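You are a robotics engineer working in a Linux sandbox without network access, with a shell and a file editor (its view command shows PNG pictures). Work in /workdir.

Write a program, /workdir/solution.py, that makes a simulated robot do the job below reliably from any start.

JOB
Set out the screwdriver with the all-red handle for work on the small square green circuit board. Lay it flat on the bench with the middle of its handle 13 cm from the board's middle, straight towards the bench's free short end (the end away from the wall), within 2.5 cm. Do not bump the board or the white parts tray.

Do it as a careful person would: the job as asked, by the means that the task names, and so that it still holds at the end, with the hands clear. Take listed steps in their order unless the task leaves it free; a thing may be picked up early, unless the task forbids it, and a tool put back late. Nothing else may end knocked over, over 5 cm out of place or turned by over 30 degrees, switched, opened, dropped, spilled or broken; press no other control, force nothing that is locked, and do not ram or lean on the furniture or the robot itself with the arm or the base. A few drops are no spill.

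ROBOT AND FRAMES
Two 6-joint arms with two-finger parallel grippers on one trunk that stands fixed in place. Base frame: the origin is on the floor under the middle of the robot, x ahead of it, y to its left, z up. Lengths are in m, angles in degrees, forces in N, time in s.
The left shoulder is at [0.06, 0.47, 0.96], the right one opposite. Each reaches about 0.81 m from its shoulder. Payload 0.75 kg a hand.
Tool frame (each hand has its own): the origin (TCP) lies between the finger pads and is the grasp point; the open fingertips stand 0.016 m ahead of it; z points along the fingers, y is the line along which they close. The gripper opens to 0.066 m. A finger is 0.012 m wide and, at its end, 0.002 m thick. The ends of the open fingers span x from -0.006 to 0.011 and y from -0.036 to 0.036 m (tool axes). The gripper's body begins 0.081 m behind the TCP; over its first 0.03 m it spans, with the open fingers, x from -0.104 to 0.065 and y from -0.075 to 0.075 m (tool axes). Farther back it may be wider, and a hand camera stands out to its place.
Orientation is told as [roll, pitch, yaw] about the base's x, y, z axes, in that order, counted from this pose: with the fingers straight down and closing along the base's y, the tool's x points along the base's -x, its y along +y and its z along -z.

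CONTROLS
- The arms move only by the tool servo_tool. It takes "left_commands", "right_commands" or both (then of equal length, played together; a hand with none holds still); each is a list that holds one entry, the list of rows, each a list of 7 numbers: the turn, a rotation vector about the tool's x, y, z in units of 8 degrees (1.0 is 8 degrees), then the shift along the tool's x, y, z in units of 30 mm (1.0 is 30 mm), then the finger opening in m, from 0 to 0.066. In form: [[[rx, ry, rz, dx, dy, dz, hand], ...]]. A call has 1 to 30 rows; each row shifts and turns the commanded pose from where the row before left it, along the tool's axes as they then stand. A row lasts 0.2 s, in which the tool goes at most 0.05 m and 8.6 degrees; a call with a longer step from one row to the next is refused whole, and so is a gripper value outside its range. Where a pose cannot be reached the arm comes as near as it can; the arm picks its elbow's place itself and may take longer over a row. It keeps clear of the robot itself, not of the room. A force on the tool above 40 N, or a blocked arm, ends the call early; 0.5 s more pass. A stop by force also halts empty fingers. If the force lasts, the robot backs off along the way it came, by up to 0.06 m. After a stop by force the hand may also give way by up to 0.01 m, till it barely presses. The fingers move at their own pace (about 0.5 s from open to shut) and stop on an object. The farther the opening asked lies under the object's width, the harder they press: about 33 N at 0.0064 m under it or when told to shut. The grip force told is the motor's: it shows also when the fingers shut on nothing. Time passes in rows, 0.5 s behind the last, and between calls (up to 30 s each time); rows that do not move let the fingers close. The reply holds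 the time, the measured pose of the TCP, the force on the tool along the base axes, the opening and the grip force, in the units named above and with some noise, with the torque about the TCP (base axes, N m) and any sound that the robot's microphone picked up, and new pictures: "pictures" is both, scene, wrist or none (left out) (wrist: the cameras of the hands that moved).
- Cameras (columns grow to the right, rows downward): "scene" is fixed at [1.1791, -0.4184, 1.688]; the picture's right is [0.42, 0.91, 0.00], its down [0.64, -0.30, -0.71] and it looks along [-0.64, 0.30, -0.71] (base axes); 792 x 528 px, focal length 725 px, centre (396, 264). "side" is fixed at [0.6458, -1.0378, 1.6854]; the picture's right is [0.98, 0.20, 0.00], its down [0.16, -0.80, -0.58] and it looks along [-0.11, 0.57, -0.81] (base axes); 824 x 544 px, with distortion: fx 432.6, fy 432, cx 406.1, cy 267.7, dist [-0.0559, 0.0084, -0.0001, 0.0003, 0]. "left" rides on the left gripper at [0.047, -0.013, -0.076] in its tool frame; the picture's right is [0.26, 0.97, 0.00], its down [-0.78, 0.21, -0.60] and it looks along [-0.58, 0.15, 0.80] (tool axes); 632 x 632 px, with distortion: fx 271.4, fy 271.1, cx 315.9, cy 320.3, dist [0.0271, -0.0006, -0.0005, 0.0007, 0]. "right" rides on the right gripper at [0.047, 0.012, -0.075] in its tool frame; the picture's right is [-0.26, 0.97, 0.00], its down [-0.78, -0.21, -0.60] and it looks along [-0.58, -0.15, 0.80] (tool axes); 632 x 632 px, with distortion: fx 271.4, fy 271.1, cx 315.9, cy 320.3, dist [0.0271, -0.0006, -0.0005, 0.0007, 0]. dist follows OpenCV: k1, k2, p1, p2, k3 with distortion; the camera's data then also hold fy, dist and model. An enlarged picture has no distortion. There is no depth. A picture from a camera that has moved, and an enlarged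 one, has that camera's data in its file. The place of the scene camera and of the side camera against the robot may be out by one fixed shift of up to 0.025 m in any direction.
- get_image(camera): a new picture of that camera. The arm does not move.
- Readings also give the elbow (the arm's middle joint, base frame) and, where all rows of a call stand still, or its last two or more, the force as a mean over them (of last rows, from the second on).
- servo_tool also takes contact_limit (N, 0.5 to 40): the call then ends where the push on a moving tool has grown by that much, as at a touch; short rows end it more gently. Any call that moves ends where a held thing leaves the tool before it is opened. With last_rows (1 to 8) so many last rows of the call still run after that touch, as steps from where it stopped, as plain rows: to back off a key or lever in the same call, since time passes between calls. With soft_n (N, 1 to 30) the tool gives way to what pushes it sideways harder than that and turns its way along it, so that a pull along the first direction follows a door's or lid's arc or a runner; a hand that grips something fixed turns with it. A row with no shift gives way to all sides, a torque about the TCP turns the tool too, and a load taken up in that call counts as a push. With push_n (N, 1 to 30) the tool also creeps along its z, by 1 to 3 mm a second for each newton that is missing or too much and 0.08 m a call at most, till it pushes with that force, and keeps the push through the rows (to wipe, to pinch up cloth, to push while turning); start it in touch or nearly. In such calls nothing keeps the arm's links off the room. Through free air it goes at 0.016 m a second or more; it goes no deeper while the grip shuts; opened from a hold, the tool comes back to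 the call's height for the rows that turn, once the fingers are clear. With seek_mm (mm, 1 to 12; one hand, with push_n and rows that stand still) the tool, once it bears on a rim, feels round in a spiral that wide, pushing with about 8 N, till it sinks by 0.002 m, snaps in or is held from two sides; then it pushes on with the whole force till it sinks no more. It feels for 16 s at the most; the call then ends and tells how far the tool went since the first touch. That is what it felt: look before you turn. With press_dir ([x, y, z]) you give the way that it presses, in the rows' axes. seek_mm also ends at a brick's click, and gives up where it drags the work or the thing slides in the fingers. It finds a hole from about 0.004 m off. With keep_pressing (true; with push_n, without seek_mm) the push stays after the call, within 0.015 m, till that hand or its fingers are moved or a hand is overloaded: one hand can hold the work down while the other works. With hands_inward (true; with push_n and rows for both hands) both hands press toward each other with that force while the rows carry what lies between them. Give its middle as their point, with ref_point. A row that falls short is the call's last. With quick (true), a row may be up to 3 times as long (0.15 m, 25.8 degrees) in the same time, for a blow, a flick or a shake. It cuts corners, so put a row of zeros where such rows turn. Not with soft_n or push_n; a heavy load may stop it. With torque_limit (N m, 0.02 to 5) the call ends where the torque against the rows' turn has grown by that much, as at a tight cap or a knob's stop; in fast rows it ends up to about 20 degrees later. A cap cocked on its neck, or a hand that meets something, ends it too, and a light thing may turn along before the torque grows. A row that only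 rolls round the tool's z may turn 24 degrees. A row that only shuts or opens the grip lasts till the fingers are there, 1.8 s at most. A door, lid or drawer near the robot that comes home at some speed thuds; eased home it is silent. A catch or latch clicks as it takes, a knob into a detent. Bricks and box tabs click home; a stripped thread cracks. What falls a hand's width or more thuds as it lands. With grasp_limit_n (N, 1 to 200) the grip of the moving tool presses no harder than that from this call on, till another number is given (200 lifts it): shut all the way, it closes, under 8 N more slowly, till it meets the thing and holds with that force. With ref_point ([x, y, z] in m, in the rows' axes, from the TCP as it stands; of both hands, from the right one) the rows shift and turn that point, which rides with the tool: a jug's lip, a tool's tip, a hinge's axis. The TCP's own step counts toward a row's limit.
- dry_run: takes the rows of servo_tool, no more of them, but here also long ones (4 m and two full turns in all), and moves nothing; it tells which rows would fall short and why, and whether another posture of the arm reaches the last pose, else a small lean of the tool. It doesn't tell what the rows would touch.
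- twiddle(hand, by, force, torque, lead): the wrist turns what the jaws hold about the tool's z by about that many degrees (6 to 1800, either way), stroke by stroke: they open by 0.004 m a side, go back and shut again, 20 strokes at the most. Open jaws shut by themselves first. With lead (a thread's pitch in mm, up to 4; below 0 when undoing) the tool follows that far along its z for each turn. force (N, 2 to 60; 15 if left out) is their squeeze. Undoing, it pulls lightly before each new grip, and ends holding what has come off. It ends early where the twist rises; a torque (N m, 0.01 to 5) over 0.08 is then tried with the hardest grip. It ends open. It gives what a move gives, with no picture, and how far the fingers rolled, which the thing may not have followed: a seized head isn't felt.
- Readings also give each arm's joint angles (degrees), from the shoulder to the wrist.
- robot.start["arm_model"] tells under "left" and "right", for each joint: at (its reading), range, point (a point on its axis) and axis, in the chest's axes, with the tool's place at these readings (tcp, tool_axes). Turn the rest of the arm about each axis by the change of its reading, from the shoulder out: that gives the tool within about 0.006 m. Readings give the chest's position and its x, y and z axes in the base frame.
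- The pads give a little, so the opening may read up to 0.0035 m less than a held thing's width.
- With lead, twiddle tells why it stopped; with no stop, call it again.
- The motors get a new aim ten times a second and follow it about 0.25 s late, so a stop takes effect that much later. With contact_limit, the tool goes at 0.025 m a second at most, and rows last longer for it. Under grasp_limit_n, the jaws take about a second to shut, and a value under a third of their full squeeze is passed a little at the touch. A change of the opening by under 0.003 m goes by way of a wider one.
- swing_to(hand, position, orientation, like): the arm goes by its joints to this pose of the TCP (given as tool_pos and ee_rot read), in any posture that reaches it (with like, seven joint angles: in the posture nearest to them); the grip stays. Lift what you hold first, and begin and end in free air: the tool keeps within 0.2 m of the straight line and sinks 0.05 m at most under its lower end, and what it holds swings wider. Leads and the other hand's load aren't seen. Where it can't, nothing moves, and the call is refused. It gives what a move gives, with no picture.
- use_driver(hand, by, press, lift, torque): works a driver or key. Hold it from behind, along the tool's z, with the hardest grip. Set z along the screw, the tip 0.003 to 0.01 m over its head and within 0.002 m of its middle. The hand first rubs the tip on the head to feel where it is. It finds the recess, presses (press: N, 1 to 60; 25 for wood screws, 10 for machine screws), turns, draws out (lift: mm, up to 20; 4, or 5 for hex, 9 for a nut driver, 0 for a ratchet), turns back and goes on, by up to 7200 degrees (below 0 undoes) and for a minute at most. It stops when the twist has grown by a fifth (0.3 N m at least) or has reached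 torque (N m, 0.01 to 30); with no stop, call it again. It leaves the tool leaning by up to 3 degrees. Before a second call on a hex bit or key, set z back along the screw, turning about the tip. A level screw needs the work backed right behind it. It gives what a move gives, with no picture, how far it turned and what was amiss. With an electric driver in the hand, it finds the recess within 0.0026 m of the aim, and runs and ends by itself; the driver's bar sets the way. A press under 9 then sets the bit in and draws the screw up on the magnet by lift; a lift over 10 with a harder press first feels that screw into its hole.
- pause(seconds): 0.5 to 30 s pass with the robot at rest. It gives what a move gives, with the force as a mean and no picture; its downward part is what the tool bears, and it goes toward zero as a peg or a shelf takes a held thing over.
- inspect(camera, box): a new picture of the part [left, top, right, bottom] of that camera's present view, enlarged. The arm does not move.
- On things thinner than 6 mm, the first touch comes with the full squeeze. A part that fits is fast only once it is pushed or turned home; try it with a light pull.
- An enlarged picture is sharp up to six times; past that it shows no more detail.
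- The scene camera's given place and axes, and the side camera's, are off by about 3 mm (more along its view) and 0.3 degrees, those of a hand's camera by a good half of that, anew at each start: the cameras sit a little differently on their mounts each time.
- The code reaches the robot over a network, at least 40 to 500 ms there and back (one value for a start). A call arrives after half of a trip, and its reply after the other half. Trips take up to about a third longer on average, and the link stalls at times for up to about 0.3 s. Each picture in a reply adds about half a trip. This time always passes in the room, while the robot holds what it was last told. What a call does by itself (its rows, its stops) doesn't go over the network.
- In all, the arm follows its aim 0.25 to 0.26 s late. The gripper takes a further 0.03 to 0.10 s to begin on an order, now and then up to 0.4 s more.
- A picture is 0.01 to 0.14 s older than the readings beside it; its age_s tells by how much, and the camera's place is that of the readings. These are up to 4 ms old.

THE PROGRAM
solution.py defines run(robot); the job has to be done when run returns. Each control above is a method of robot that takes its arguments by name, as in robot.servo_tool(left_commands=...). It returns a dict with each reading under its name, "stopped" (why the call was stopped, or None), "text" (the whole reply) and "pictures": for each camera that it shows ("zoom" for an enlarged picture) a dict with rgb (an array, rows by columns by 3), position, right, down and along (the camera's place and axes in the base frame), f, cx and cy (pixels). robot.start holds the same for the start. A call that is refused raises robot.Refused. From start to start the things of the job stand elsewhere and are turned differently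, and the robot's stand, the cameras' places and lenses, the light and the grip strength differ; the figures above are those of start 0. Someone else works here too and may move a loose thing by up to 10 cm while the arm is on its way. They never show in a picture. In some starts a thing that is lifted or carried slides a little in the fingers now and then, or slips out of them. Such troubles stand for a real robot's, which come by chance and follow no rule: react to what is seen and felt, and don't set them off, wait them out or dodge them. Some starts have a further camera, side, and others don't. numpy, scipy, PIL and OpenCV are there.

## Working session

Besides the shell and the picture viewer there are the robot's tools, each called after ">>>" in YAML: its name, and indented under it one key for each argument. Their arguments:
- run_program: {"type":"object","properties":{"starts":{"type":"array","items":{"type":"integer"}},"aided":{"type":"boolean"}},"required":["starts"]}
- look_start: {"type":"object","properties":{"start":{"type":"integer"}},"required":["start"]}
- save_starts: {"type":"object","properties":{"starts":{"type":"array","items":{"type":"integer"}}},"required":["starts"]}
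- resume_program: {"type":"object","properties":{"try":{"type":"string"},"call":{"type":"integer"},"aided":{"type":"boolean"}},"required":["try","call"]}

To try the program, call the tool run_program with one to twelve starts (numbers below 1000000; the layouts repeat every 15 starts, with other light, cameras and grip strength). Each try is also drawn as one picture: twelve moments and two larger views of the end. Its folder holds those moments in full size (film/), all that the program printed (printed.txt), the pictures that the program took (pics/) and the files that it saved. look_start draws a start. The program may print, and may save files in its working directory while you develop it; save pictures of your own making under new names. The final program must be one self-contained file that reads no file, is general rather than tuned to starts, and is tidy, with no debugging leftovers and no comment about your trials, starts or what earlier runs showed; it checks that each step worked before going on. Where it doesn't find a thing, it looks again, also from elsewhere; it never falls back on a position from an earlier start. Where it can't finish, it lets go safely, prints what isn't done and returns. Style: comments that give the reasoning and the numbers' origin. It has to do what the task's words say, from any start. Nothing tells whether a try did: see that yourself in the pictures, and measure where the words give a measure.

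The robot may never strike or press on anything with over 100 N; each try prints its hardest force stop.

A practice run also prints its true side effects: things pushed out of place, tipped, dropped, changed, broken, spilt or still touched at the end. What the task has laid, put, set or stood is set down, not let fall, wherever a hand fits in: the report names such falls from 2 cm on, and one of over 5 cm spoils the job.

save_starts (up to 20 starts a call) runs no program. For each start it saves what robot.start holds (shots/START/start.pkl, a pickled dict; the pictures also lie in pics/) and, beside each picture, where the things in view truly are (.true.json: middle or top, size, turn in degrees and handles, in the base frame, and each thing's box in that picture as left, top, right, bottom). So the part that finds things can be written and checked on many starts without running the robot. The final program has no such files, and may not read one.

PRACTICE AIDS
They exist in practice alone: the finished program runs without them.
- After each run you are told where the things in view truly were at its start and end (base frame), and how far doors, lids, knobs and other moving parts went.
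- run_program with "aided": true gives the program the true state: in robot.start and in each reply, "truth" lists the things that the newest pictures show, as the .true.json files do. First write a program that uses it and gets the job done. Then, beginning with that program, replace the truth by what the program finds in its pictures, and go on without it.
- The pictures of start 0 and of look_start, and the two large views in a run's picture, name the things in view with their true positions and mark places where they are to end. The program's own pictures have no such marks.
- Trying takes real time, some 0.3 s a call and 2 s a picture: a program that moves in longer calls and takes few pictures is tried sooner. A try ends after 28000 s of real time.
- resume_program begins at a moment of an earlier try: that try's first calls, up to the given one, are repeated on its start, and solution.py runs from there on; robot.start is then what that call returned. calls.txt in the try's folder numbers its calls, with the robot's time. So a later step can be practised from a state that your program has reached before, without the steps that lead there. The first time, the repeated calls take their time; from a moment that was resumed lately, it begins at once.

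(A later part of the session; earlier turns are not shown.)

```bash
cd /workdir && cat src/b_vision.py
```

```text
# ======================================== Seeing ========================================

def grid(half, step, yaw=0.0):
    """The coordinates of a square grid's points, along and across the direction yaw."""
    offsets = np.arange(-round(half / step), round(half / step) + 1) * step
    x, y = np.meshgrid(offsets, offsets)
    c, s, _ = heading(yaw)
    return x * c + y * s, y * c - x * s


class View:
    """A picture with its camera's geometry."""

    def __init__(self, picture):
        self.rgb = np.asarray(picture["rgb"], np.float32)
        self.size = np.array(self.rgb.shape[1::-1])
        self.position = np.asarray(picture["position"], float)
        self.axes = np.array([picture[k] for k in ("right", "down", "along")], float)
        self.f = np.array([picture["f"], picture.get("fy", picture["f"])])
        # The given centre counts from the first pixel's corner, arrays from its middle.
        self.centre = np.array([picture["cx"], picture["cy"]]) - 0.5
        self.dist = np.asarray(picture.get("dist", np.zeros(5)), float)
        self._blurred = {0.0: self.rgb}

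    def _distort(self, xy):
        k1, k2, p1, p2, k3 = self.dist
        x, y = xy[..., 0], xy[..., 1]
        r2 = np.minimum(x * x + y * y, 4.0)  # the polynomial folds back far outside the picture
        k = 1 + r2 * (k1 + r2 * (k2 + r2 * k3))
        return np.stack([x * k + 2 * p1 * x * y + p2 * (r2 + 2 * x * x),
                         y * k + 2 * p2 * x * y + p1 * (r2 + 2 * y * y)], -1)

    def project(self, points):
        local = (points - self.position) @ self.axes.T
        xy = np.clip(local[..., :2] / np.maximum(local[..., 2:], 1e-4), -3, 3)
        return self._distort(xy) * self.f + self.centre

    def rays(self, pixels):
        seen = (pixels - self.centre) / self.f
        xy = seen.copy()
        for _ in range(8):
            xy += seen - self._distort(xy)
        return unit(xy @ self.axes[:2] + self.axes[2])

    def on_plane(self, pixels, height):
        rays = self.rays(pixels)
        return self.position + rays * (height - self.position[2]) / np.minimum(rays[..., 2:], -0.01)

    def inside(self, pixels, margin=0):
        return np.all((pixels >= margin) & (pixels <= self.size - 1 - margin), -1)

    def pixel_size(self, point):
        return np.linalg.norm(point - self.position) / self.f[0]

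    def colours(self, pixels, blur=0.0):
        """The picture's colours at a two-dimensional array of pixel places."""
        blur = round(blur, 1) if blur > 0.4 else 0.0
        if blur not in self._blurred:
            self._blurred[blur] = cv2.GaussianBlur(self.rgb, (0, 0), blur)
        return cv2.remap(self._blurred[blur], pixels.astype(np.float32), None,
                         cv2.INTER_LINEAR, borderMode=cv2.BORDER_REPLICATE)

    def top_view(self, centre, half, step):
        """The level plane through centre, seen from above: colours, places, where it shows."""
        x, y = grid(half, step)
        places = centre + np.stack([x, y, 0 * x], -1)
        pixels = self.project(places)
        shown = self.inside(pixels)
        rgb = self.colours(pixels, 0.4 * step / self.pixel_size(centre))
        rgb[~shown] = np.median(rgb[shown], axis=0) if shown.any() else 0
        return rgb, places, shown


def ramp(value, low, high):
    return np.clip((value - low) / (high - low), 0, 1)


def redness(rgb):
    """How much a colour is like the handle's, 0 to 1.

    With growing light the handle goes from dark red through full red to pink, so the R - G
    that sets it off from the reddish bench peaks at middling R. Its G - B stays near a
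    sixth of R - G, while that of the orange propellers is about a half.
    """
    r, g, b = np.moveaxis(rgb, -1, 0)
    least = np.interp(r, (50, 128, 160, 192, 224, 250), (12, 58, 60, 46, 22, 14))
    return np.float32(ramp(r - g - least, -12, 12) * ramp(0.25 * (r - g) - (g - b), -20, -8))


@dataclass
class Handle:
    middle: np.ndarray
    axis: np.ndarray     # from the collar to the butt
    score: float = 0.0   # how well a picture bears it out, 0 to 1

    def at(self, along):
        return self.middle + np.multiply.outer(along, self.axis)

    def across(self):
        side = unit(np.cross(UP, self.axis))
        return side, np.cross(self.axis, side)


def _profile_distances(step=0.00025, reach=0.07):
    """Signed distance to the handle's surface, tabled over (place on the axis, radius)."""
    half = np.vstack([[HANDLE_PROFILE[0, 0], 0], HANDLE_PROFILE, [HANDLE_PROFILE[-1, 0], 0]])
    cells = np.stack(np.meshgrid(np.arange(-reach, reach, step), np.arange(0, reach / 2, step),
                                 indexing="ij"), -1)
    table = np.full(cells.shape[:2], np.inf)
    for a, b in zip(half, half[1:]):
        t = np.clip((cells - a) @ (b - a) / ((b - a) @ (b - a)), 0, 1)
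        table = np.minimum(table, np.linalg.norm(cells - a - t[..., None] * (b - a), axis=-1))
    table[cells[..., 1] < np.interp(cells[..., 0], *HANDLE_PROFILE.T, left=0, right=0)] *= -1
    return lambda along, radius: ndimage.map_coordinates(
        table, [(along + reach) / step, radius / step], order=1, mode="nearest")


handle_distance = _profile_distances()


def ray_misses(origin, rays, handle):
    """By how much each ray misses the handle: zero on its outline, negative inside it."""
    depth = rays @ (handle.middle - origin)
    steps = depth[:, None] + np.linspace(-0.045, 0.045, 91)
    points = origin - handle.middle + rays[:, None] * steps[..., None]
    along = points @ handle.axis
    radius = np.sqrt(np.maximum((points ** 2).sum(-1) - along ** 2, 0))
    return handle_distance(along, radius).min(1)


def handle_outline(view, handle, count=120):
    """Pixels around the handle's silhouette, their outward normals, and pixels within it."""
    side, top = handle.across()
    angles = np.linspace(0, 2 * np.pi, 40, endpoint=False)
    ring = np.outer(np.cos(angles), side) + np.outer(np.sin(angles), top)
    rings = view.project(np.array([handle.at(s) + r * ring for s, r in HANDLE_PROFILE]))
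    low = rings.min((0, 1))
    scale = 300 / max(np.ptp(rings, axis=(0, 1)).max(), 1.0)  # drawn large, for sub-pixel places
    mask = np.zeros((304, 304), np.uint8)
    drawn = np.round((rings - low) * scale + 1).astype(np.int32)
    for a, b in zip(drawn, drawn[1:]):
        cv2.fillConvexPoly(mask, cv2.convexHull(np.vstack([a, b])), 1)
    edge = cv2.findContours(mask, cv2.RETR_EXTERNAL, cv2.CHAIN_APPROX_NONE)[0][0][:, 0]
    tangent = np.roll(edge, -5, 0) - np.roll(edge, 5, 0) + 1e-9
    normals = unit(np.stack([-tangent[:, 1], tangent[:, 0]], -1))
    pick = np.linspace(0, len(edge), count, endpoint=False).astype(int)
    within = np.argwhere(cv2.erode(mask, np.ones((13, 13)))[::6, ::6])[:, ::-1] * 6
    return (edge[pick] - 1) / scale + low, normals[pick], (within - 1) / scale + low


def handle_tones(rgb):
    """Two tones in one of which the handle outdoes whatever is beside it.

    Bleached by a highlight it is brighter in R than the bench; on glare it is redder.
    """
    return np.stack([rgb[..., 0], rgb[..., 0] - rgb[..., 1]], -1)


def outline_edges(view, handle, reach):
    """The best edge within reach of each point of the handle's outline, and its strength."""
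    points, normals, _ = handle_outline(view, handle)
    pixel = view.pixel_size(handle.middle)
    span = max(1.2, 0.0006 / pixel)  # half the length over which an edge is taken, px
    step = span / 3
    half = int(max(reach / pixel, 1.5) / step) + 11
    offsets = np.arange(-half, half + 1) * step
    rgb = view.colours(points[:, None] + normals[:, None] * offsets[:, None], span / 2)
    deeper, inner, outer = rgb[:, :-20], rgb[:, 7:-13], rgb[:, 13:-7]
    # A silhouette is a step; the shading and the highlights on the handle are slopes.
    strength = (np.linalg.norm(inner - outer, axis=-1)
                - 0.7 * np.linalg.norm(deeper - inner, axis=-1))
    strength *= ramp((handle_tones(inner) - handle_tones(outer)).max(-1), 0, 10)
    best = np.argmax(strength[:, 1:-1], 1) + 1
    a, b, c = (strength[np.arange(len(best)), best + k] for k in (-1, 0, 1))
    between = np.clip((a - c) / (2 * np.minimum(a - 2 * b + c, -1e-6)), -1, 1)
    edges = points + normals * (offsets[best + 10] + between * step)[:, None]
    return edges, b * view.inside(edges, 2)


def fit_handle(view, guess, height_sigma, tilt_sigma, reaches=(0.005, 0.003, 0.002, 0.0012)):
    """Move the guess until its silhouette lies on the picture's edges.

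    The sigmas tell how far the guess's height and tilt may be trusted.
    """
    side, top = guess.across()

    def moved(x):  # three shifts in mm, then yaw and tilt in degrees
        return Handle(guess.middle + x[:3] / 1000,
                      unit(guess.axis + np.radians(x[3]) * side + np.radians(x[4]) * top))

    sigmas = np.array([50, 50, height_sigma * 1000, 30, tilt_sigma])
    noise = max(0.0003, 0.4 * view.pixel_size(guess.middle))
    x = np.zeros(5)
    for reach in reaches:
        edges, strength = outline_edges(view, moved(x), reach)
        rays = view.rays(edges[strength > 6])
        if len(rays) < 30:
            return replace(guess, score=0.0)
        scale = max(noise, reach / 4)

        def residuals(x):
            miss = ray_misses(view.position, rays, moved(x)) / scale
            # Cauchy's loss against stray edges; neighbouring edges err alike, hence the 0.5.
            return np.r_[0.5 * np.sign(miss) * np.sqrt(np.log1p(miss ** 2)), x / sigmas]

        def slopes(x):
            here = residuals(x)
            return np.stack([(residuals(x + d) - here) / 0.02 for d in np.eye(5) * 0.02], 1)

        x = least_squares(residuals, x, slopes, max_nfev=12, ftol=1e-4).x
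    return scored(view, moved(x), 2.5 * noise)


def scored(view, handle, tolerance):
    """The handle with its score: the share of its outline that has an edge on it, times the
    share of its inside that is red to white, provided that a sixth of it is plainly red.
    """
    within = handle_outline(view, handle)[2]
    if len(within) == 0:
        return replace(handle, score=0.0)
    edges, strength = outline_edges(view, handle, 0.002)
    miss = np.abs(ray_misses(view.position, view.rays(edges), handle))
    # Against the light, sheen and shade put the edges up to 2 mm inside the true outline.
    outlined = ramp(miss, tolerance + 0.001, tolerance) * ramp(strength, 2, 6)
    rgb = view.colours(within[None])[0]
    r, g, b = rgb.T
    fitting = (r > g - 12) & (g - b < 0.3 * (r - g) + 14) & (r > 0.3 * np.percentile(r, 90))
    return replace(handle, score=outlined.mean() * fitting.mean() * ramp(redness(rgb).mean(), 0.05, 0.16))


def handle_candidates(view, centre, half):
    """Poses within half of centre, at its height, whose silhouettes lie on edges around something red."""
    step, border = 0.002, 32  # the border, in steps, holds the silhouette at any slant
    rgb, places, _ = view.top_view(centre, half + border * step, step)
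    tones = cv2.GaussianBlur(handle_tones(rgb), (0, 0), 0.6)
    gx, gy = (cv2.Sobel(tones, -1, *order) / 8 for order in ((1, 0), (0, 1)))
    falls = []  # for 24 directions: how surely a tone falls that way, give or take a step
    for c, s, _ in map(heading, range(0, 360, 15)):
        fall = (-gx * c - gy * s - np.abs(gy * c - gx * s)).max(-1)
        falls.append(cv2.dilate(np.float32(ramp(fall, 0, 12)), np.ones((3, 3))))
    count = len(rgb) - 2 * border
    best, best_yaw = np.zeros((2, count, count))
    for yaw in range(0, 360, 8):
        outline = handle_outline(view, Handle(centre, heading(yaw)), 40)[0]
        cells = (view.on_plane(outline, centre[2]) - centre)[:, :2] / step
        tangents = np.roll(cells, -1, 0) - np.roll(cells, 1, 0)
        normals = tangents[:, ::-1] * [1, -1]
        normals *= np.sign(np.sum(normals * cells))
        ways = np.round(np.degrees(np.arctan2(normals[:, 1], normals[:, 0])) / 15).astype(int) % 24
        corners = np.clip(np.round(cells).astype(int), -border, border) + border
        response = sum(falls[way][row:row + count, col:col + count]
                       for way, (col, row) in zip(ways, corners)) / len(ways)
        best_yaw[response > best] = yaw
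        best = np.maximum(best, response)
    inner = np.s_[border:-border, border:-border]
    best *= ramp(cv2.GaussianBlur(redness(rgb), (0, 0), 0.012 / step), 0.02, 0.12)[inner]
    return [Handle(places[inner][i], heading(best_yaw[i]), best[i]) for i in peaks(best, 0.3, 15)]


def peaks(response, least, apart):
    """Indices of the local maxima above least, the highest first."""
    found, left = [], response.copy()
    while len(found) < 4 and left.max() > least:
        row, col = np.unravel_index(left.argmax(), left.shape)
        found.append((row, col))
        left[max(row - apart, 0):row + apart + 1, max(col - apart, 0):col + apart + 1] = least
    return found


def shaft_shows(view, handle):
    """How surely a thin rod comes out of the collar, 0 to 1.

    Across a rod the brightness varies alike all along it; the bench's scratches do not.
    """
    along = np.linspace(-0.046, SHAFT_TIP + 0.012, 20)
    across = np.outer(np.linspace(-0.004, 0.004, 17),
                      unit(np.cross(handle.axis, handle.middle - view.position)))
    alike = 0.0
    for slant in np.radians(np.arange(-3, 3.1, 1)):  # the handle's own direction errs that much
        line = handle.at(along) + np.outer(slant * along, unit(across[-1]))
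        pixels = view.project(line[:, None] + across)
        grey = view.colours(pixels).mean(-1)[view.inside(pixels).all(1)]
        if len(grey) >= 10:
            grey -= grey.mean(1, keepdims=True)
            alike = max(alike, grey.mean(0).var() / (grey.var() + 25))  # 25: the pictures' grain
    return ramp(alike, 0.4, 0.65)


def find_handle(view, centre, half, height_sigma, tilt_sigma):
    """The screwdriver's handle within half of centre, or None.

    Its fit scores 0.5 against the light and 0.9 or more otherwise. Other red things, and the
    handle taken the wrong way round, reach 0.7, but have no shaft.
    """
    def merit(handle):
        return handle.score + 0.35 * shaft_shows(view, handle)

    heights = (0, -height_sigma, height_sigma) if height_sigma > 0.005 else (0,)
    guesses = [guess for by in heights for guess in handle_candidates(view, centre + by * UP, half)]
    for guess in sorted(guesses, key=lambda guess: -guess.score)[:len(heights)]:
        best = max((fit_handle(view, replace(guess, axis=way * guess.axis), height_sigma, tilt_sigma)
                    for way in (1, -1)), key=merit)
        if merit(best) > 0.8:
            return best
    return None


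@dataclass
class Box:
    """An upright box on the bench that must not be touched."""
    middle: np.ndarray  # of its foot, on the bench's surface
    yaw: float
    size: tuple
    top: float
    score: float = 0.0

    def gap(self, points):
        """Level distance of points from its footprint."""
        local = np.abs((points - self.middle) @ turn(UP, self.yaw))[..., :2]
        return np.linalg.norm(np.maximum(local - np.divide(self.size, 2), 0), axis=-1)

    def distance(self, points):
        return np.hypot(self.gap(points), np.maximum(points[..., 2] - self.middle[2] - self.top, 0))


def board_pattern(step, yaw=0.0):
    """G - R over the board and the bench around it: green, but for four pads and a chip.

    Glare bleaches the board but leaves it greener than the bench and than its copper
    pads, so this pattern is matched by correlation, whatever its contrast.
    """
    u, v = np.abs(grid(0.036, step / 3, yaw))
    pads = (np.abs(u - 0.010) < 0.004) & (np.abs(v - 0.017) < 0.005)
    pattern = (np.maximum(u, v) < BOARD_SIDE / 2) - 1.4 * pads - 0.8 * (np.maximum(u, v) < 0.003)
    return cv2.GaussianBlur(np.float32(pattern), (0, 0), 2.0)[::3, ::3]


def board_candidates(view, centre, half, step):
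    """Places within half of centre (on the bench) that look like the board, the best first."""
    rgb, places, shown = view.top_view(centre + BOARD_TOP * UP, half, step)
    green = rgb[..., 1] - rgb[..., 0]
    yaws = np.arange(0, 180, 10)
    responses = np.array([cv2.matchTemplate(green, board_pattern(step, yaw), cv2.TM_CCOEFF_NORMED)
                          for yaw in yaws])
    border = (len(green) - responses.shape[1]) // 2
    best = np.pad(responses.max(0), border) * shown
    best_yaw = np.pad(yaws[responses.argmax(0)], border)
    return [Box(places[i] - BOARD_TOP * UP, best_yaw[i], (BOARD_SIDE,) * 2, BOARD_TOP, best[i])
            for i in peaks(best, 0.4, border)]


def find_board(view, centre, half):
    """The board near centre, or None. Its apparent size gives its distance and so its height."""
    step = 0.001
    guesses = board_candidates(view, centre, half, step)
    if not guesses:
        return None
    guess = guesses[0]
    pattern = unit((board_pattern(step) - board_pattern(step).mean()).ravel())
    plate = np.stack([*grid(0.036, step), np.full(board_pattern(step).shape, BOARD_TOP)], -1)
    blur = 0.4 * step / view.pixel_size(centre)

    def placed(x):  # two shifts in mm, a turn in degrees, and the distance in per cent
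        middle = guess.middle + [x[0] / 1000, x[1] / 1000, 0]
        return replace(guess, middle=middle + (middle - view.position) * x[3] / 100,
                       yaw=guess.yaw + x[2])

    def mismatch(x):
        board = placed(x)
        rgb = view.colours(view.project(board.middle + plate @ turn(UP, board.yaw).T), blur)
        green = (rgb[..., 1] - rgb[..., 0]).ravel()
        return -pattern @ unit(green - green.mean() + 1e-9) + 1e-4 * x[3] ** 2

    best = minimize(mismatch, np.zeros(4), method="Nelder-Mead", options={
        "initial_simplex": np.vstack([np.zeros(4), np.diag([1, 1, 3, 2])]), "xatol": 0.03})
    return replace(placed(best.x), score=-best.fun) if -best.fun > 0.72 else None


def tray_candidates(view, centre, half, step):
    """Places where all four sides of the tray's rim show as pale, straight edges."""
    rgb, places, shown = view.top_view(centre + TRAY_TOP * UP, half, step)
    grey = cv2.GaussianBlur(rgb.min(-1), (0, 0), 0.7)
    gx, gy = (cv2.Sobel(grey, -1, *order) / 8 for order in ((1, 0), (0, 1)))
    pale = ramp(cv2.dilate(grey, np.ones((3, 3))), 70, 120) * shown
    best, best_yaw = np.zeros_like(grey), np.zeros_like(grey)
    for yaw in range(0, 180, 5):
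        sides = []
        for angle, (length, width) in ((yaw, TRAY_SIZE), (yaw + 90, TRAY_SIZE[::-1])):
            c, s, _ = heading(angle)
            edge = ramp(np.abs(gy * c - gx * s) - 2 * np.abs(gx * c + gy * s), 0, 6)
            edge = np.float32(cv2.dilate(edge, np.ones((3, 3))) * pale)
            along, across = grid(0.056, step, angle)
            for offset in (width / 2 - 0.001, 0.001 - width / 2):  # the wall is 2 mm thick
                line = (np.abs(along) < length / 2 - 0.004) * ramp(np.abs(across - offset), step, 0)
                sides.append(cv2.filter2D(edge, -1, np.float32(line / line.sum())))
        response = (np.min(sides, 0) + np.mean(sides, 0)) / 2
        best_yaw[response > best] = yaw
        best = np.maximum(best, response)
    return [Box(places[i] - TRAY_TOP * UP, best_yaw[i], TRAY_SIZE, TRAY_TOP, best[i])
            for i in peaks(best, 0.4, round(0.03 / step))]


def straight_edges(view, height):
    """Both ends of the picture's straight edges of 3 cm or more, taken to lie at that height."""
    grey = np.uint8(np.clip(view.rgb.mean(-1), 0, 255))
    found = cv2.createLineSegmentDetector().detect(grey)[0]
    ends = view.on_plane(np.zeros((0, 2, 2)) if found is None else found.reshape(-1, 2, 2), height)
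    ends = ends[flat_distance(ends, view.position).max(1) < 4 * (view.position[2] - height)]
    return ends[flat_distance(ends[:, 0], ends[:, 1]) > 0.03]


def find_near_edge(view, point):
    """The bench's long edge at the robot, as a point on it and the way inward, or None.

    It is the first long straight line on the way from a point on the bench to the robot:
    0.6 m or more of it show, while the arms' outlines run straight for 0.4 m at most.
    """
    ends = straight_edges(view, point[2])
    ends = ends[np.abs(unit(ends[:, 1] - ends[:, 0])[:, 0]) < 0.5]  # the robot faces that edge
    lines = []
    for seed in ends[flat_distance(ends[:, 0], ends[:, 1]) > 0.08]:
        pieces = seed[None]
        for _ in range(3):  # fit a line, gather the pieces that lie on it, and fit again
            points = np.vstack([np.linspace(a, b, int(flat_distance(a, b) / 0.01)) for a, b in pieces])
            middle = points.mean(0)
            inward = np.r_[np.linalg.svd((points - middle)[:, :2], False)[2][1], 0]
            inward *= np.sign(inward[0])
            pieces = np.vstack([[seed], ends[np.abs((ends - middle) @ inward).max(1) < 0.005]])
        length = len(np.unique(np.round(points[:, 1] / 0.02))) * 0.02
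        depth = (point - middle) @ inward
        if length > 0.5 and 0.015 < depth < 0.45:
            lines.append((depth, length, point - depth * inward, inward))
    nearest = [line for line in lines if line[0] < min(line[0] for line in lines) + 0.02]
    return max(nearest, key=lambda line: line[1])[2:] if nearest else None


def open_end_length(view, edge, inward, way):
    """The length of the straight edges across the bench beyond which, along way, floor shows.

    The floor is yellower than the bench by 0.1 to 0.2 in log(G / B), the wall by 0.04 at most.
    """
    ends = straight_edges(view, edge[2])
    depth = (ends - edge).mean(1) @ inward
    ends = ends[(np.abs(unit(ends[:, 1] - ends[:, 0]) @ way) < 0.15) & (depth > 0) & (depth < 0.5)
                & ((ends - edge).mean(1) @ way > GOAL_DISTANCE)]
    length = 0.0
    for a, b in ends:
        pixels = view.project(np.linspace(a, b, 9)[:, None] + np.outer([-0.06, -0.03, 0.03, 0.06], way))
        rgb = view.colours(pixels, 2.0) + 15
        yellow = np.log(rgb[..., 1] / rgb[..., 2])
        floor = yellow[:, 2:].min(1) > yellow[:, :2].max(1) + 0.06
        floor &= (rgb[:, 2:, 0] > 0.9 * rgb[:, 2:, 1]).all(1) & view.inside(pixels).all(1)
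        length += flat_distance(a, b) * floor.mean()
    return length
```

```bash
cd /workdir && cat src/c_arm.py src/d_plan.py src/z_debug.py; ls runs/009_start20; cat runs/009_start20/printed.txt
```

```text
# ======================================== Moving ========================================

FINGERS_DOWN = np.diag([-1.0, 1.0, -1.0])  # the tool's axes at roll = pitch = yaw = 0
WIDE_OPEN = 0.066


class Setback(Exception):
    """A step did not work out; the hand backs away and the job goes on with a new look."""


def rotation_between(a, b):
    """The rotation vector, in a's axes and in radians, that turns orientation a into b."""
    return cv2.Rodrigues(a.T @ b)[0].ravel()


@dataclass
class Pose:
    position: np.ndarray
    axes: np.ndarray

    def shifted(self, by):
        return Pose(self.position + by, self.axes)

    def to_base(self, points):
        return self.position + points @ self.axes.T

    def to_tool(self, points):
        return (points - self.position) @ self.axes

    def line_to(self, other, step, degrees=4.0):
        """Evenly spaced poses up to the other, this one left out."""
        rotation = rotation_between(self.axes, other.axes)
        way = other.position - self.position
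        count = int(np.ceil(max(1e-6, np.linalg.norm(way) / step,
                                np.degrees(np.linalg.norm(rotation)) / degrees)))
        return [Pose(self.position + way * k / count,
                     self.axes @ cv2.Rodrigues(rotation * k / count)[0])
                for k in range(1, count + 1)]


class Arm:
    """One arm's kinematics, and moves that make up for its joints' friction."""

    def __init__(self, robot, side):
        self.robot, self.side = robot, side
        model = robot.start["arm_model"][side]
        chest = Pose(np.array(robot.start["chest position"]), np.array(robot.start["chest axes"]).T)
        self.real = np.any(model["axis"], axis=1)  # one of the seven listed joints is a dummy
        self.joint_axes = unit(np.array(model["axis"])[self.real] @ chest.axes.T)
        self.joint_points = chest.to_base(np.array(model["point"])[self.real])
        self.joints_at = np.array(model["at"])[self.real]
        self.limits = np.array(model["range"])[self.real].T
        self.tool_at = Pose(chest.to_base(np.array(model["tcp"])),
                            chest.axes @ Rotation.from_matrix(np.array(model["tool_axes"]).T).as_matrix())
        self.shoulder = self.joint_points[1]
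        self.wrist_length = np.linalg.norm(self.tool_at.position - self.joint_points[4])
        self.read(robot.start)
        self.aim = self.pose  # the commanded pose, which rows start from
        self.opening = min(self.width, WIDE_OPEN)
        self.lag_error = np.zeros((2, 6))

    def read(self, reply):
        self.pose = Pose(np.array(reply[f"{self.side}_tool_pos"]), Rotation.from_euler(
            "xyz", reply[f"{self.side}_ee_rot"], degrees=True).as_matrix() @ FINGERS_DOWN)
        self.joints = np.array(reply[f"{self.side}_joint angles"])[self.real]
        self.width = reply[f"{self.side}_gripper_width"]

    def chain(self, joints):
        """The tool's pose, and each joint's place and axis."""
        rotation, shift, points, axes = np.eye(3), np.zeros(3), [], []
        for axis, point, angle in zip(self.joint_axes, self.joint_points,
                                      np.radians(joints - self.joints_at)):
            points.append(shift + rotation @ point)
            axes.append(rotation @ axis)
            rotation = rotation @ cv2.Rodrigues(axis * angle)[0]
            shift = points[-1] - rotation @ point
        tool = Pose(shift + rotation @ self.tool_at.position, rotation @ self.tool_at.axes)
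        return tool, np.array(points), np.array(axes)

    def solve(self, pose, seed):
        """The joint angles near seed that give pose (Newton's method), or None."""
        joints = np.array(seed, float)
        for _ in range(40):
            tool, points, axes = self.chain(joints)
            error = np.r_[pose.position - tool.position,
                          tool.axes @ rotation_between(tool.axes, pose.axes)]
            if np.abs(error).max() < 2e-5:
                within = np.all((joints > self.limits[0] + 3) & (joints < self.limits[1] - 3))
                return joints if within else None
            jacobian = np.hstack([np.cross(axes, tool.position - points), axes]).T
            step = np.degrees(np.linalg.solve(jacobian.T @ jacobian + 1e-6 * np.eye(6),
                                              jacobian.T @ error))
            joints += step * min(1, 15 / np.abs(step).max())
        return None

    def solve_path(self, poses, seed):
        path = []
        for pose in poses:
            seed = self.solve(pose, seed)
            if seed is None:
                return None
            path.append(seed)

    def stretch(self, pose):
        """Distance from the shoulder to the wrist; upper arm and forearm add up to 0.606."""
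        return np.linalg.norm(pose.position - self.wrist_length * pose.axes[:, 2] - self.shoulder)

    def lags(self, joints):
        """Reading minus command of each joint, while it falls (row 0) and rises (row 1).

        Measured in free air. The shoulder's friction grows with its load: lifting a
        stretched arm, it trails by 2 degrees, which leaves the tool 2 cm low.
        """
        out = flat_distance(self.chain(joints)[1][4], self.shoulder) - 0.5
        return self.lag_error + [[0.07, 1.85 + 6.0 * out, 0.33 - 2.6 * out, 0.15, 0.2, 0.1],
                                 [-0.25, -0.45 + 2.7 * out, -0.58 - 2.4 * out, -0.05, -0.2, -0.15]]

    def follow(self, path, opening=None, free=True):
        """Take the joints through path, a row for each entry, each led by its expected lag.

        free tells that nothing will be touched, so that the lags left at the end are the
        joints' own and can correct the model.
        """
        aimed = self.solve(self.aim, self.joints)
        lag = np.zeros(6) if aimed is None else self.joints - aimed
        turned_at, rising = self.joints.copy(), np.full(6, -1)
        aims = []
        for joints in path:
            moves = np.abs(joints - turned_at) > 0.12  # less than this is the readings' rounding
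            rising[moves] = (joints > turned_at)[moves]
            turned_at[moves] = joints[moves]
            lag = np.where(rising < 0, lag, self.lags(joints)[rising, range(6)])
            aims.append(self.chain(joints - lag)[0])
        self.send(aims, opening)
        if free:
            surprise = np.clip(self.joints - path[-1], -1, 1)
            for j in np.flatnonzero(rising[:3] >= 0):
                self.lag_error[rising[j], j] += 0.7 * surprise[j]
            self.lag_error[:, 3:] += 0.8 * surprise[3:] * (rising[3:] >= 0)  # mostly the hand's weight

    def send(self, aims, opening=None, rest=2):
        """Command the given poses, one a row, and then rest for some rows."""
        self.opening = self.opening if opening is None else opening
        poses = [self.aim]
        for aim in aims + (aims[-1:] or poses) * rest:
            poses += poses[-1].line_to(aim, 0.048, 8.0)  # a row's limits
        rows = [[*map(float, np.degrees(rotation_between(a.axes, b.axes)) / 8),
                 *map(float, a.to_tool(b.position) / 0.03), float(self.opening)]
                for a, b in zip(poses, poses[1:])]
        for first in range(0, len(rows), 30):
            reply = self.robot.servo_tool(**{f"{self.side}_commands": [rows[first:first + 30]]},
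                                          pictures="none")
            self.read(reply)
            self.aim = poses[first:first + 31][-1]
            if reply["stopped"]:
                self.aim = self.pose  # a stop makes the measured pose the commanded one
                raise Setback(reply["stopped"])

    def move(self, *poses, step=0.015, opening=None, free=True):
        """Go along straight lines through the poses, by step in each row of 0.2 s."""
        path = self.solve_path(polyline([self.pose, *poses], step), self.joints)
        if path is None:
            raise Setback("the way is out of the arm's reach")
        self.follow(path, opening, free)

    def settle(self, pose, step=0.015):
        """Go to pose in free air, and once or twice more if the friction was misjudged."""
        for _ in range(3):
            self.move(pose, step=step)
            if np.linalg.norm(self.pose.position - pose.position) < 0.004:
                return
            step = 0.005

    def swing(self, joints):
        """Go to the joint angles evenly, for long ways high above the bench."""
        count = int(np.abs(joints - self.joints).max() / 5) + 1
        self.follow(np.linspace(self.joints, joints, count + 1)[1:])

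    def set_fingers(self, opening):
        self.send([], opening, rest=4)


def polyline(poses, step, degrees=4.0):
    return [p for a, b in zip(poses, poses[1:]) for p in a.line_to(b, step, degrees)]


# ======================================= Planning =======================================

GRIP_OPENING = 0.044  # leaves 10 mm beside the handle for each finger
CARRY_HEIGHT = 0.025  # low, so that a slip does no harm; the readings' height errs by up to 0.01
APPROACH = (0.125, 0.07, 0.03, 0.009)  # distances from the grip at which the hand looks


@dataclass
class Layout:
    """Where the things lie, all in one frame."""
    handle: Handle
    board: Box
    tray: Box
    edge: np.ndarray      # a point on the bench's long edge at the robot
    inward: np.ndarray    # from that edge across the bench
    free_way: np.ndarray  # along it, to the free short end

    @property
    def goal(self):
        return self.board.middle + GOAL_DISTANCE * self.free_way + HANDLE_RADIUS * UP

    @property
    def miss(self):
        return flat_distance(self.handle.middle, self.goal)

    def shifted(self, by):
        def moved(thing):
            return replace(thing, middle=thing.middle + by)
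        return replace(self, handle=moved(self.handle), board=moved(self.board),
                       tray=moved(self.tray), edge=self.edge + by)


def finger_ends(opening):
    return np.array(list(product((-0.006, 0.011), (-opening / 2 - 0.003, opening / 2 + 0.003), (0.016,))))


def hand_points():
    """Points on the fingers, which widen towards their roots, and on the body (tool axes)."""
    roots = np.array(list(product((-0.025, 0.025), (-0.052, 0.052), (-0.065,))))
    body = np.array(list(product(np.linspace(-0.104, 0.065, 6), np.linspace(-0.075, 0.075, 6),
                                 (-0.081, -0.111))))
    return np.vstack([*np.linspace(finger_ends(GRIP_OPENING), roots, 8), body])


HAND_POINTS = hand_points()


@dataclass
class Grip:
    """How the hand takes the handle. Leaning it gains the reach that a far handle needs."""
    way: int      # 1: the hand leans in from the shaft's side, -1: from the butt's
    pitch: float  # that lean; beyond 48 degrees the hand's body comes too near the bench
    roll: float   # a lean across the handle
    along: float  # the place on the handle; the weight's middle is near -0.01

    def pose(self, handle):
        """The hand's pose, with the ends of the open fingers 2 mm above the bench."""
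        frame = turn(UP, yaw_of(self.way * handle.axis)) @ turn((1, 0, 0), self.roll)
        axes = frame @ turn((0, 1, 0), -self.pitch) @ FINGERS_DOWN
        rise = 0.002 - HANDLE_RADIUS - (finger_ends(GRIP_OPENING) @ axes[2]).min()
        return Pose(handle.at(self.along) + frame[:, 2] * rise / frame[2, 2], axes)


def backed_off(pose, distance):
    """Back along the fingers and a little steeper: so the handle stays in the camera's view."""
    return pose.shifted(distance * unit(UP - 3 * pose.axes[:, 2]))


def approach(pose):
    return [*(backed_off(pose, distance) for distance in APPROACH), pose]


def carried(handle, start, end):
    """Where a held handle gets to when the hand goes from start to end."""
    return replace(handle, middle=end.to_base(start.to_tool(handle.middle)),
                   axis=end.axes @ start.axes.T @ handle.axis)


def strain(arm, pose):
    """A cost for stretching: near 0.59 the joints' friction reads as a 40 N push and stops the arm."""
    stretch = arm.stretch(pose)
    return (max(stretch - 0.54, 0) / 0.03) ** 2 if stretch < 0.6 else np.inf


def crowding(layout, poses, handles=()):
    """A cost for coming near the board or the tray; infinite if either would be touched.

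    The screwdriver is not carried over them either, since it may slip.
    """
    hand = np.vstack([pose.to_base(HAND_POINTS) for pose in poses])
    tool = [handle.at(np.linspace(SHAFT_TIP, 0.04, 15)) for handle in handles]
    cost = 0.0
    for box in (layout.board, layout.tray):
        # The screwdriver may lie close to one of them to begin with, so it is granted 5 mm.
        room = min([box.distance(hand).min()] + [box.gap(t).min() - HANDLE_RADIUS + 0.005 for t in tool])
        cost += (max(0.04 - room, 0) / 0.02) ** 2 if room > 0.003 else np.inf
    return cost


def joint_path(arm, poses, seed):
    """The joints along straight lines through the poses, or None if the arm cannot follow.

    Within 12 degrees of straight, the wrist would have to whip round.
    """
    path = arm.solve_path(polyline(poses, 0.04, 10), seed)
    return None if path is None or np.abs(path[:, 4]).min() < 12 else path


def placements(arm, pose, handle, layout):
    """(cost, pose) for each way to lay down the handle that the hand holds, cheapest first.

    Where this arm cannot reach the goal, it can lay the screwdriver part of the way there,
    pointing at the robot, for the other arm to take over.
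    """
    yaw = yaw_of(handle.axis)
    options = [(0.0, yaw + by) for by in range(-170, 181, 10)]
    options += [(short, yaw_of(layout.inward)) for short in (0.05, 0.1, 0.15, 0.2, 0.25)
                if short < layout.miss - 0.04]
    found = []
    for short, new_yaw in options:
        spin = turn(UP, new_yaw - yaw)
        middle = layout.goal + short * unit(layout.handle.middle - layout.goal)
        end = Pose(middle + spin @ (pose.position - handle.middle), spin @ pose.axes)
        overhang = (layout.edge - middle - SHAFT_TIP * heading(new_yaw)) @ layout.inward
        found.append((strain(arm, end) + abs((new_yaw - yaw + 180) % 360 - 180) / 100
                      + 30 * max(overhang + 0.01, 0) + (10 + 20 * short) * (short > 0), end))
    return sorted((entry for entry in found if entry[0] < np.inf), key=lambda entry: entry[0])


def plan_carry(arm, pose, joints, handle, layout):
    """The cheapest (cost, way) from pose to just above a place to lay the handle down."""
    best = (np.inf, None)
    for cost, end in placements(arm, pose, handle, layout):
        if cost >= best[0]:
            break
        cost += crowding(layout, [end], [carried(handle, pose, end)])
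        above = end.shifted(CARRY_HEIGHT * UP)
        halfway = Pose((pose.position + above.position) / 2, pose.axes)
        # Straight; or first drawn out along the shaft; or round one side of something.
        for detour, vias in [(0.0, []), (0.3, [pose.shifted(-0.06 * heading(yaw_of(handle.axis)))]),
                             *((0.6, [halfway.shifted(0.1 * heading(a))]) for a in range(0, 360, 60))]:
            if cost + detour >= best[0]:
                break
            poses = polyline([pose, *vias, above], 0.02, 10)
            total = cost + detour + crowding(layout, poses, [carried(handle, pose, p) for p in poses])
            if total < best[0] and joint_path(arm, [pose, *vias, above, end], joints) is not None:
                best = (total, [*vias, above])
    return best


def plan_grip(arms, layout):
    """The arm and the grip with which the screwdriver is best taken and brought to the goal."""
    handle, options = layout.handle, []
    for arm, *how in product(arms, (1, -1), (10, 20, 30, 35, 40, 44, 48), (0, -8, 8),
                             (-0.004, -0.012, -0.02)):
        grip = Grip(*how)
        pose = grip.pose(handle)
        cost = (strain(arm, pose) + (grip.pitch / 45) ** 4 + abs(grip.roll) / 12
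                + ((grip.along + 0.004) / 0.012) ** 2)
        if cost < np.inf:
            cost += crowding(layout, approach(pose))
            least = min([entry[0] for entry in placements(arm, pose, handle, layout)] + [np.inf])
            options.append((cost + least, cost, arm, grip, pose))
    plans = []
    for bound, cost, arm, grip, pose in sorted(options, key=lambda option: option[0])[:60]:
        if bound == np.inf or len(plans) == 3:  # the later ones are hardly ever better
            break
        lifted = pose.shifted(CARRY_HEIGHT * UP)
        path = joint_path(arm, [arm.pose, backed_off(pose, APPROACH[0]), pose, lifted], arm.joints)
        if path is not None:
            cost += plan_carry(arm, lifted, path[-1], carried(handle, pose, lifted), layout)[0]
            plans += [(cost, arm, grip)] if cost < np.inf else []
    if not plans:
        raise Setback("neither arm can take the screwdriver there without touching something")
    return min(plans, key=lambda plan: plan[0])[1:]




# ---- practice only ----
import time as _time
_run = run
def run(robot):
    np.set_printoptions(suppress=True, precision=1, linewidth=200)
    S = dict(t=0, truth={}, F=0)
    class R:
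        start = robot.start
        Refused = robot.Refused
        def __getattr__(self, name):
            def call(**k):
                r = getattr(robot, name)(**k)
                S['t'] = r.get('t', S['t'])
                for side in ('left', 'right'):
                    if name == 'servo_tool' and side + '_commands' in k:
                        S['F'] = max(S['F'], np.linalg.norm(r[side + '_contact_force']))
                if r.get('stopped'): print('   STOP', name, r['stopped'])
                for t in r.get('truth') or []:
                    o = S['truth'].get(t['name'])
                    if 'centre' in t and o and t['name'] in ('power board', 'white parts tray') and np.linalg.norm(np.subtract(o['centre'], t['centre'])) > .003:
                        print('   t=%.0f MOVED' % S['t'], t['name'], o['centre'], t['centre'])
                    S['truth'][t['name']] = t
                return r
            return call
    def tr():
        t = S['truth'].get('red screwdriver')
        return '' if not t else ' true %s %s %s' % ((np.array(t['centre']) - .0295 * heading(t['yaw'])) * 1000, t['yaw'], t['tilt'])
    def wrap(owner, name, say):
        f = getattr(owner, name) if not isinstance(owner, dict) else owner[name]
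        def g(*a, **k):
            t0 = _time.process_time(); r = f(*a, **k); m = say(a, k, r)
            if m: print('%4.0f %s %s (%.1fs)' % (S['t'], name, m, _time.process_time() - t0))
            return r
        if isinstance(owner, dict): owner[name] = g
        else: setattr(owner, name, g)
    H = lambda h: 'None' if h is None else '%.2f %s yaw %.1f tilt %.1f' % (h.score, h.middle * 1000, yaw_of(h.axis), np.degrees(h.axis[2]))
    B = lambda b: 'None' if b is None else '%.2f %s' % (b.score, b.middle * 1000)
    G = globals()
    wrap(Look, 'board', lambda a, k, r: a[0].camera + ' ' + B(r))
    wrap(Look, 'handle', lambda a, k, r: a[0].camera + ' ' + H(r) + tr())
    wrap(Job, 'survey', lambda a, k, r: 'miss %.1f way %.1f tray %s' % (r[0].miss * 1000, yaw_of(r[0].free_way), B(r[0].tray)))
    wrap(G, 'plan_grip', lambda a, k, r: '%s %s st %.3f' % (r[0].side, r[1], r[0].stretch(r[1].pose(a[1].handle))))
    wrap(Arm, 'move', lambda a, k, r: 'err %s F %.0f w %.4f' % ((a[0].pose.position - a[-1].position) * 1000, S.update(G=S['F'], F=0) or S['G'], a[0].width))
    depth = [0]
    fh, ft = G['find_handle'], G['fit_handle']
    def find(v, *a):
        depth[0] += 1; r = fh(v, *a); depth[0] -= 1
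        if a[2] > .002: print('     hand find', H(r), tr())
        return r
    def fit(*a, **k):
        r = ft(*a, **k)
        if not depth[0]: print('     hand fit', H(r), tr())
        return r
    G['find_handle'], G['fit_handle'] = find, fit
    import io, contextlib
    log = io.StringIO()
    try:
        with contextlib.redirect_stdout(log): _run(R())
    finally:
        open('log.txt', 'w').write(log.getvalue())
        for line in log.getvalue().splitlines():
            if line.startswith(('Setback', 'Done', 'Not')) or 'MOVED' in line: print(line[:110])
calls.txt
film
film.png
log.txt
pics
printed.txt
solution.py
Setback: the hand's camera has lost the screwdriver.
Done: the handle's middle lies 4 mm from the goal.
```

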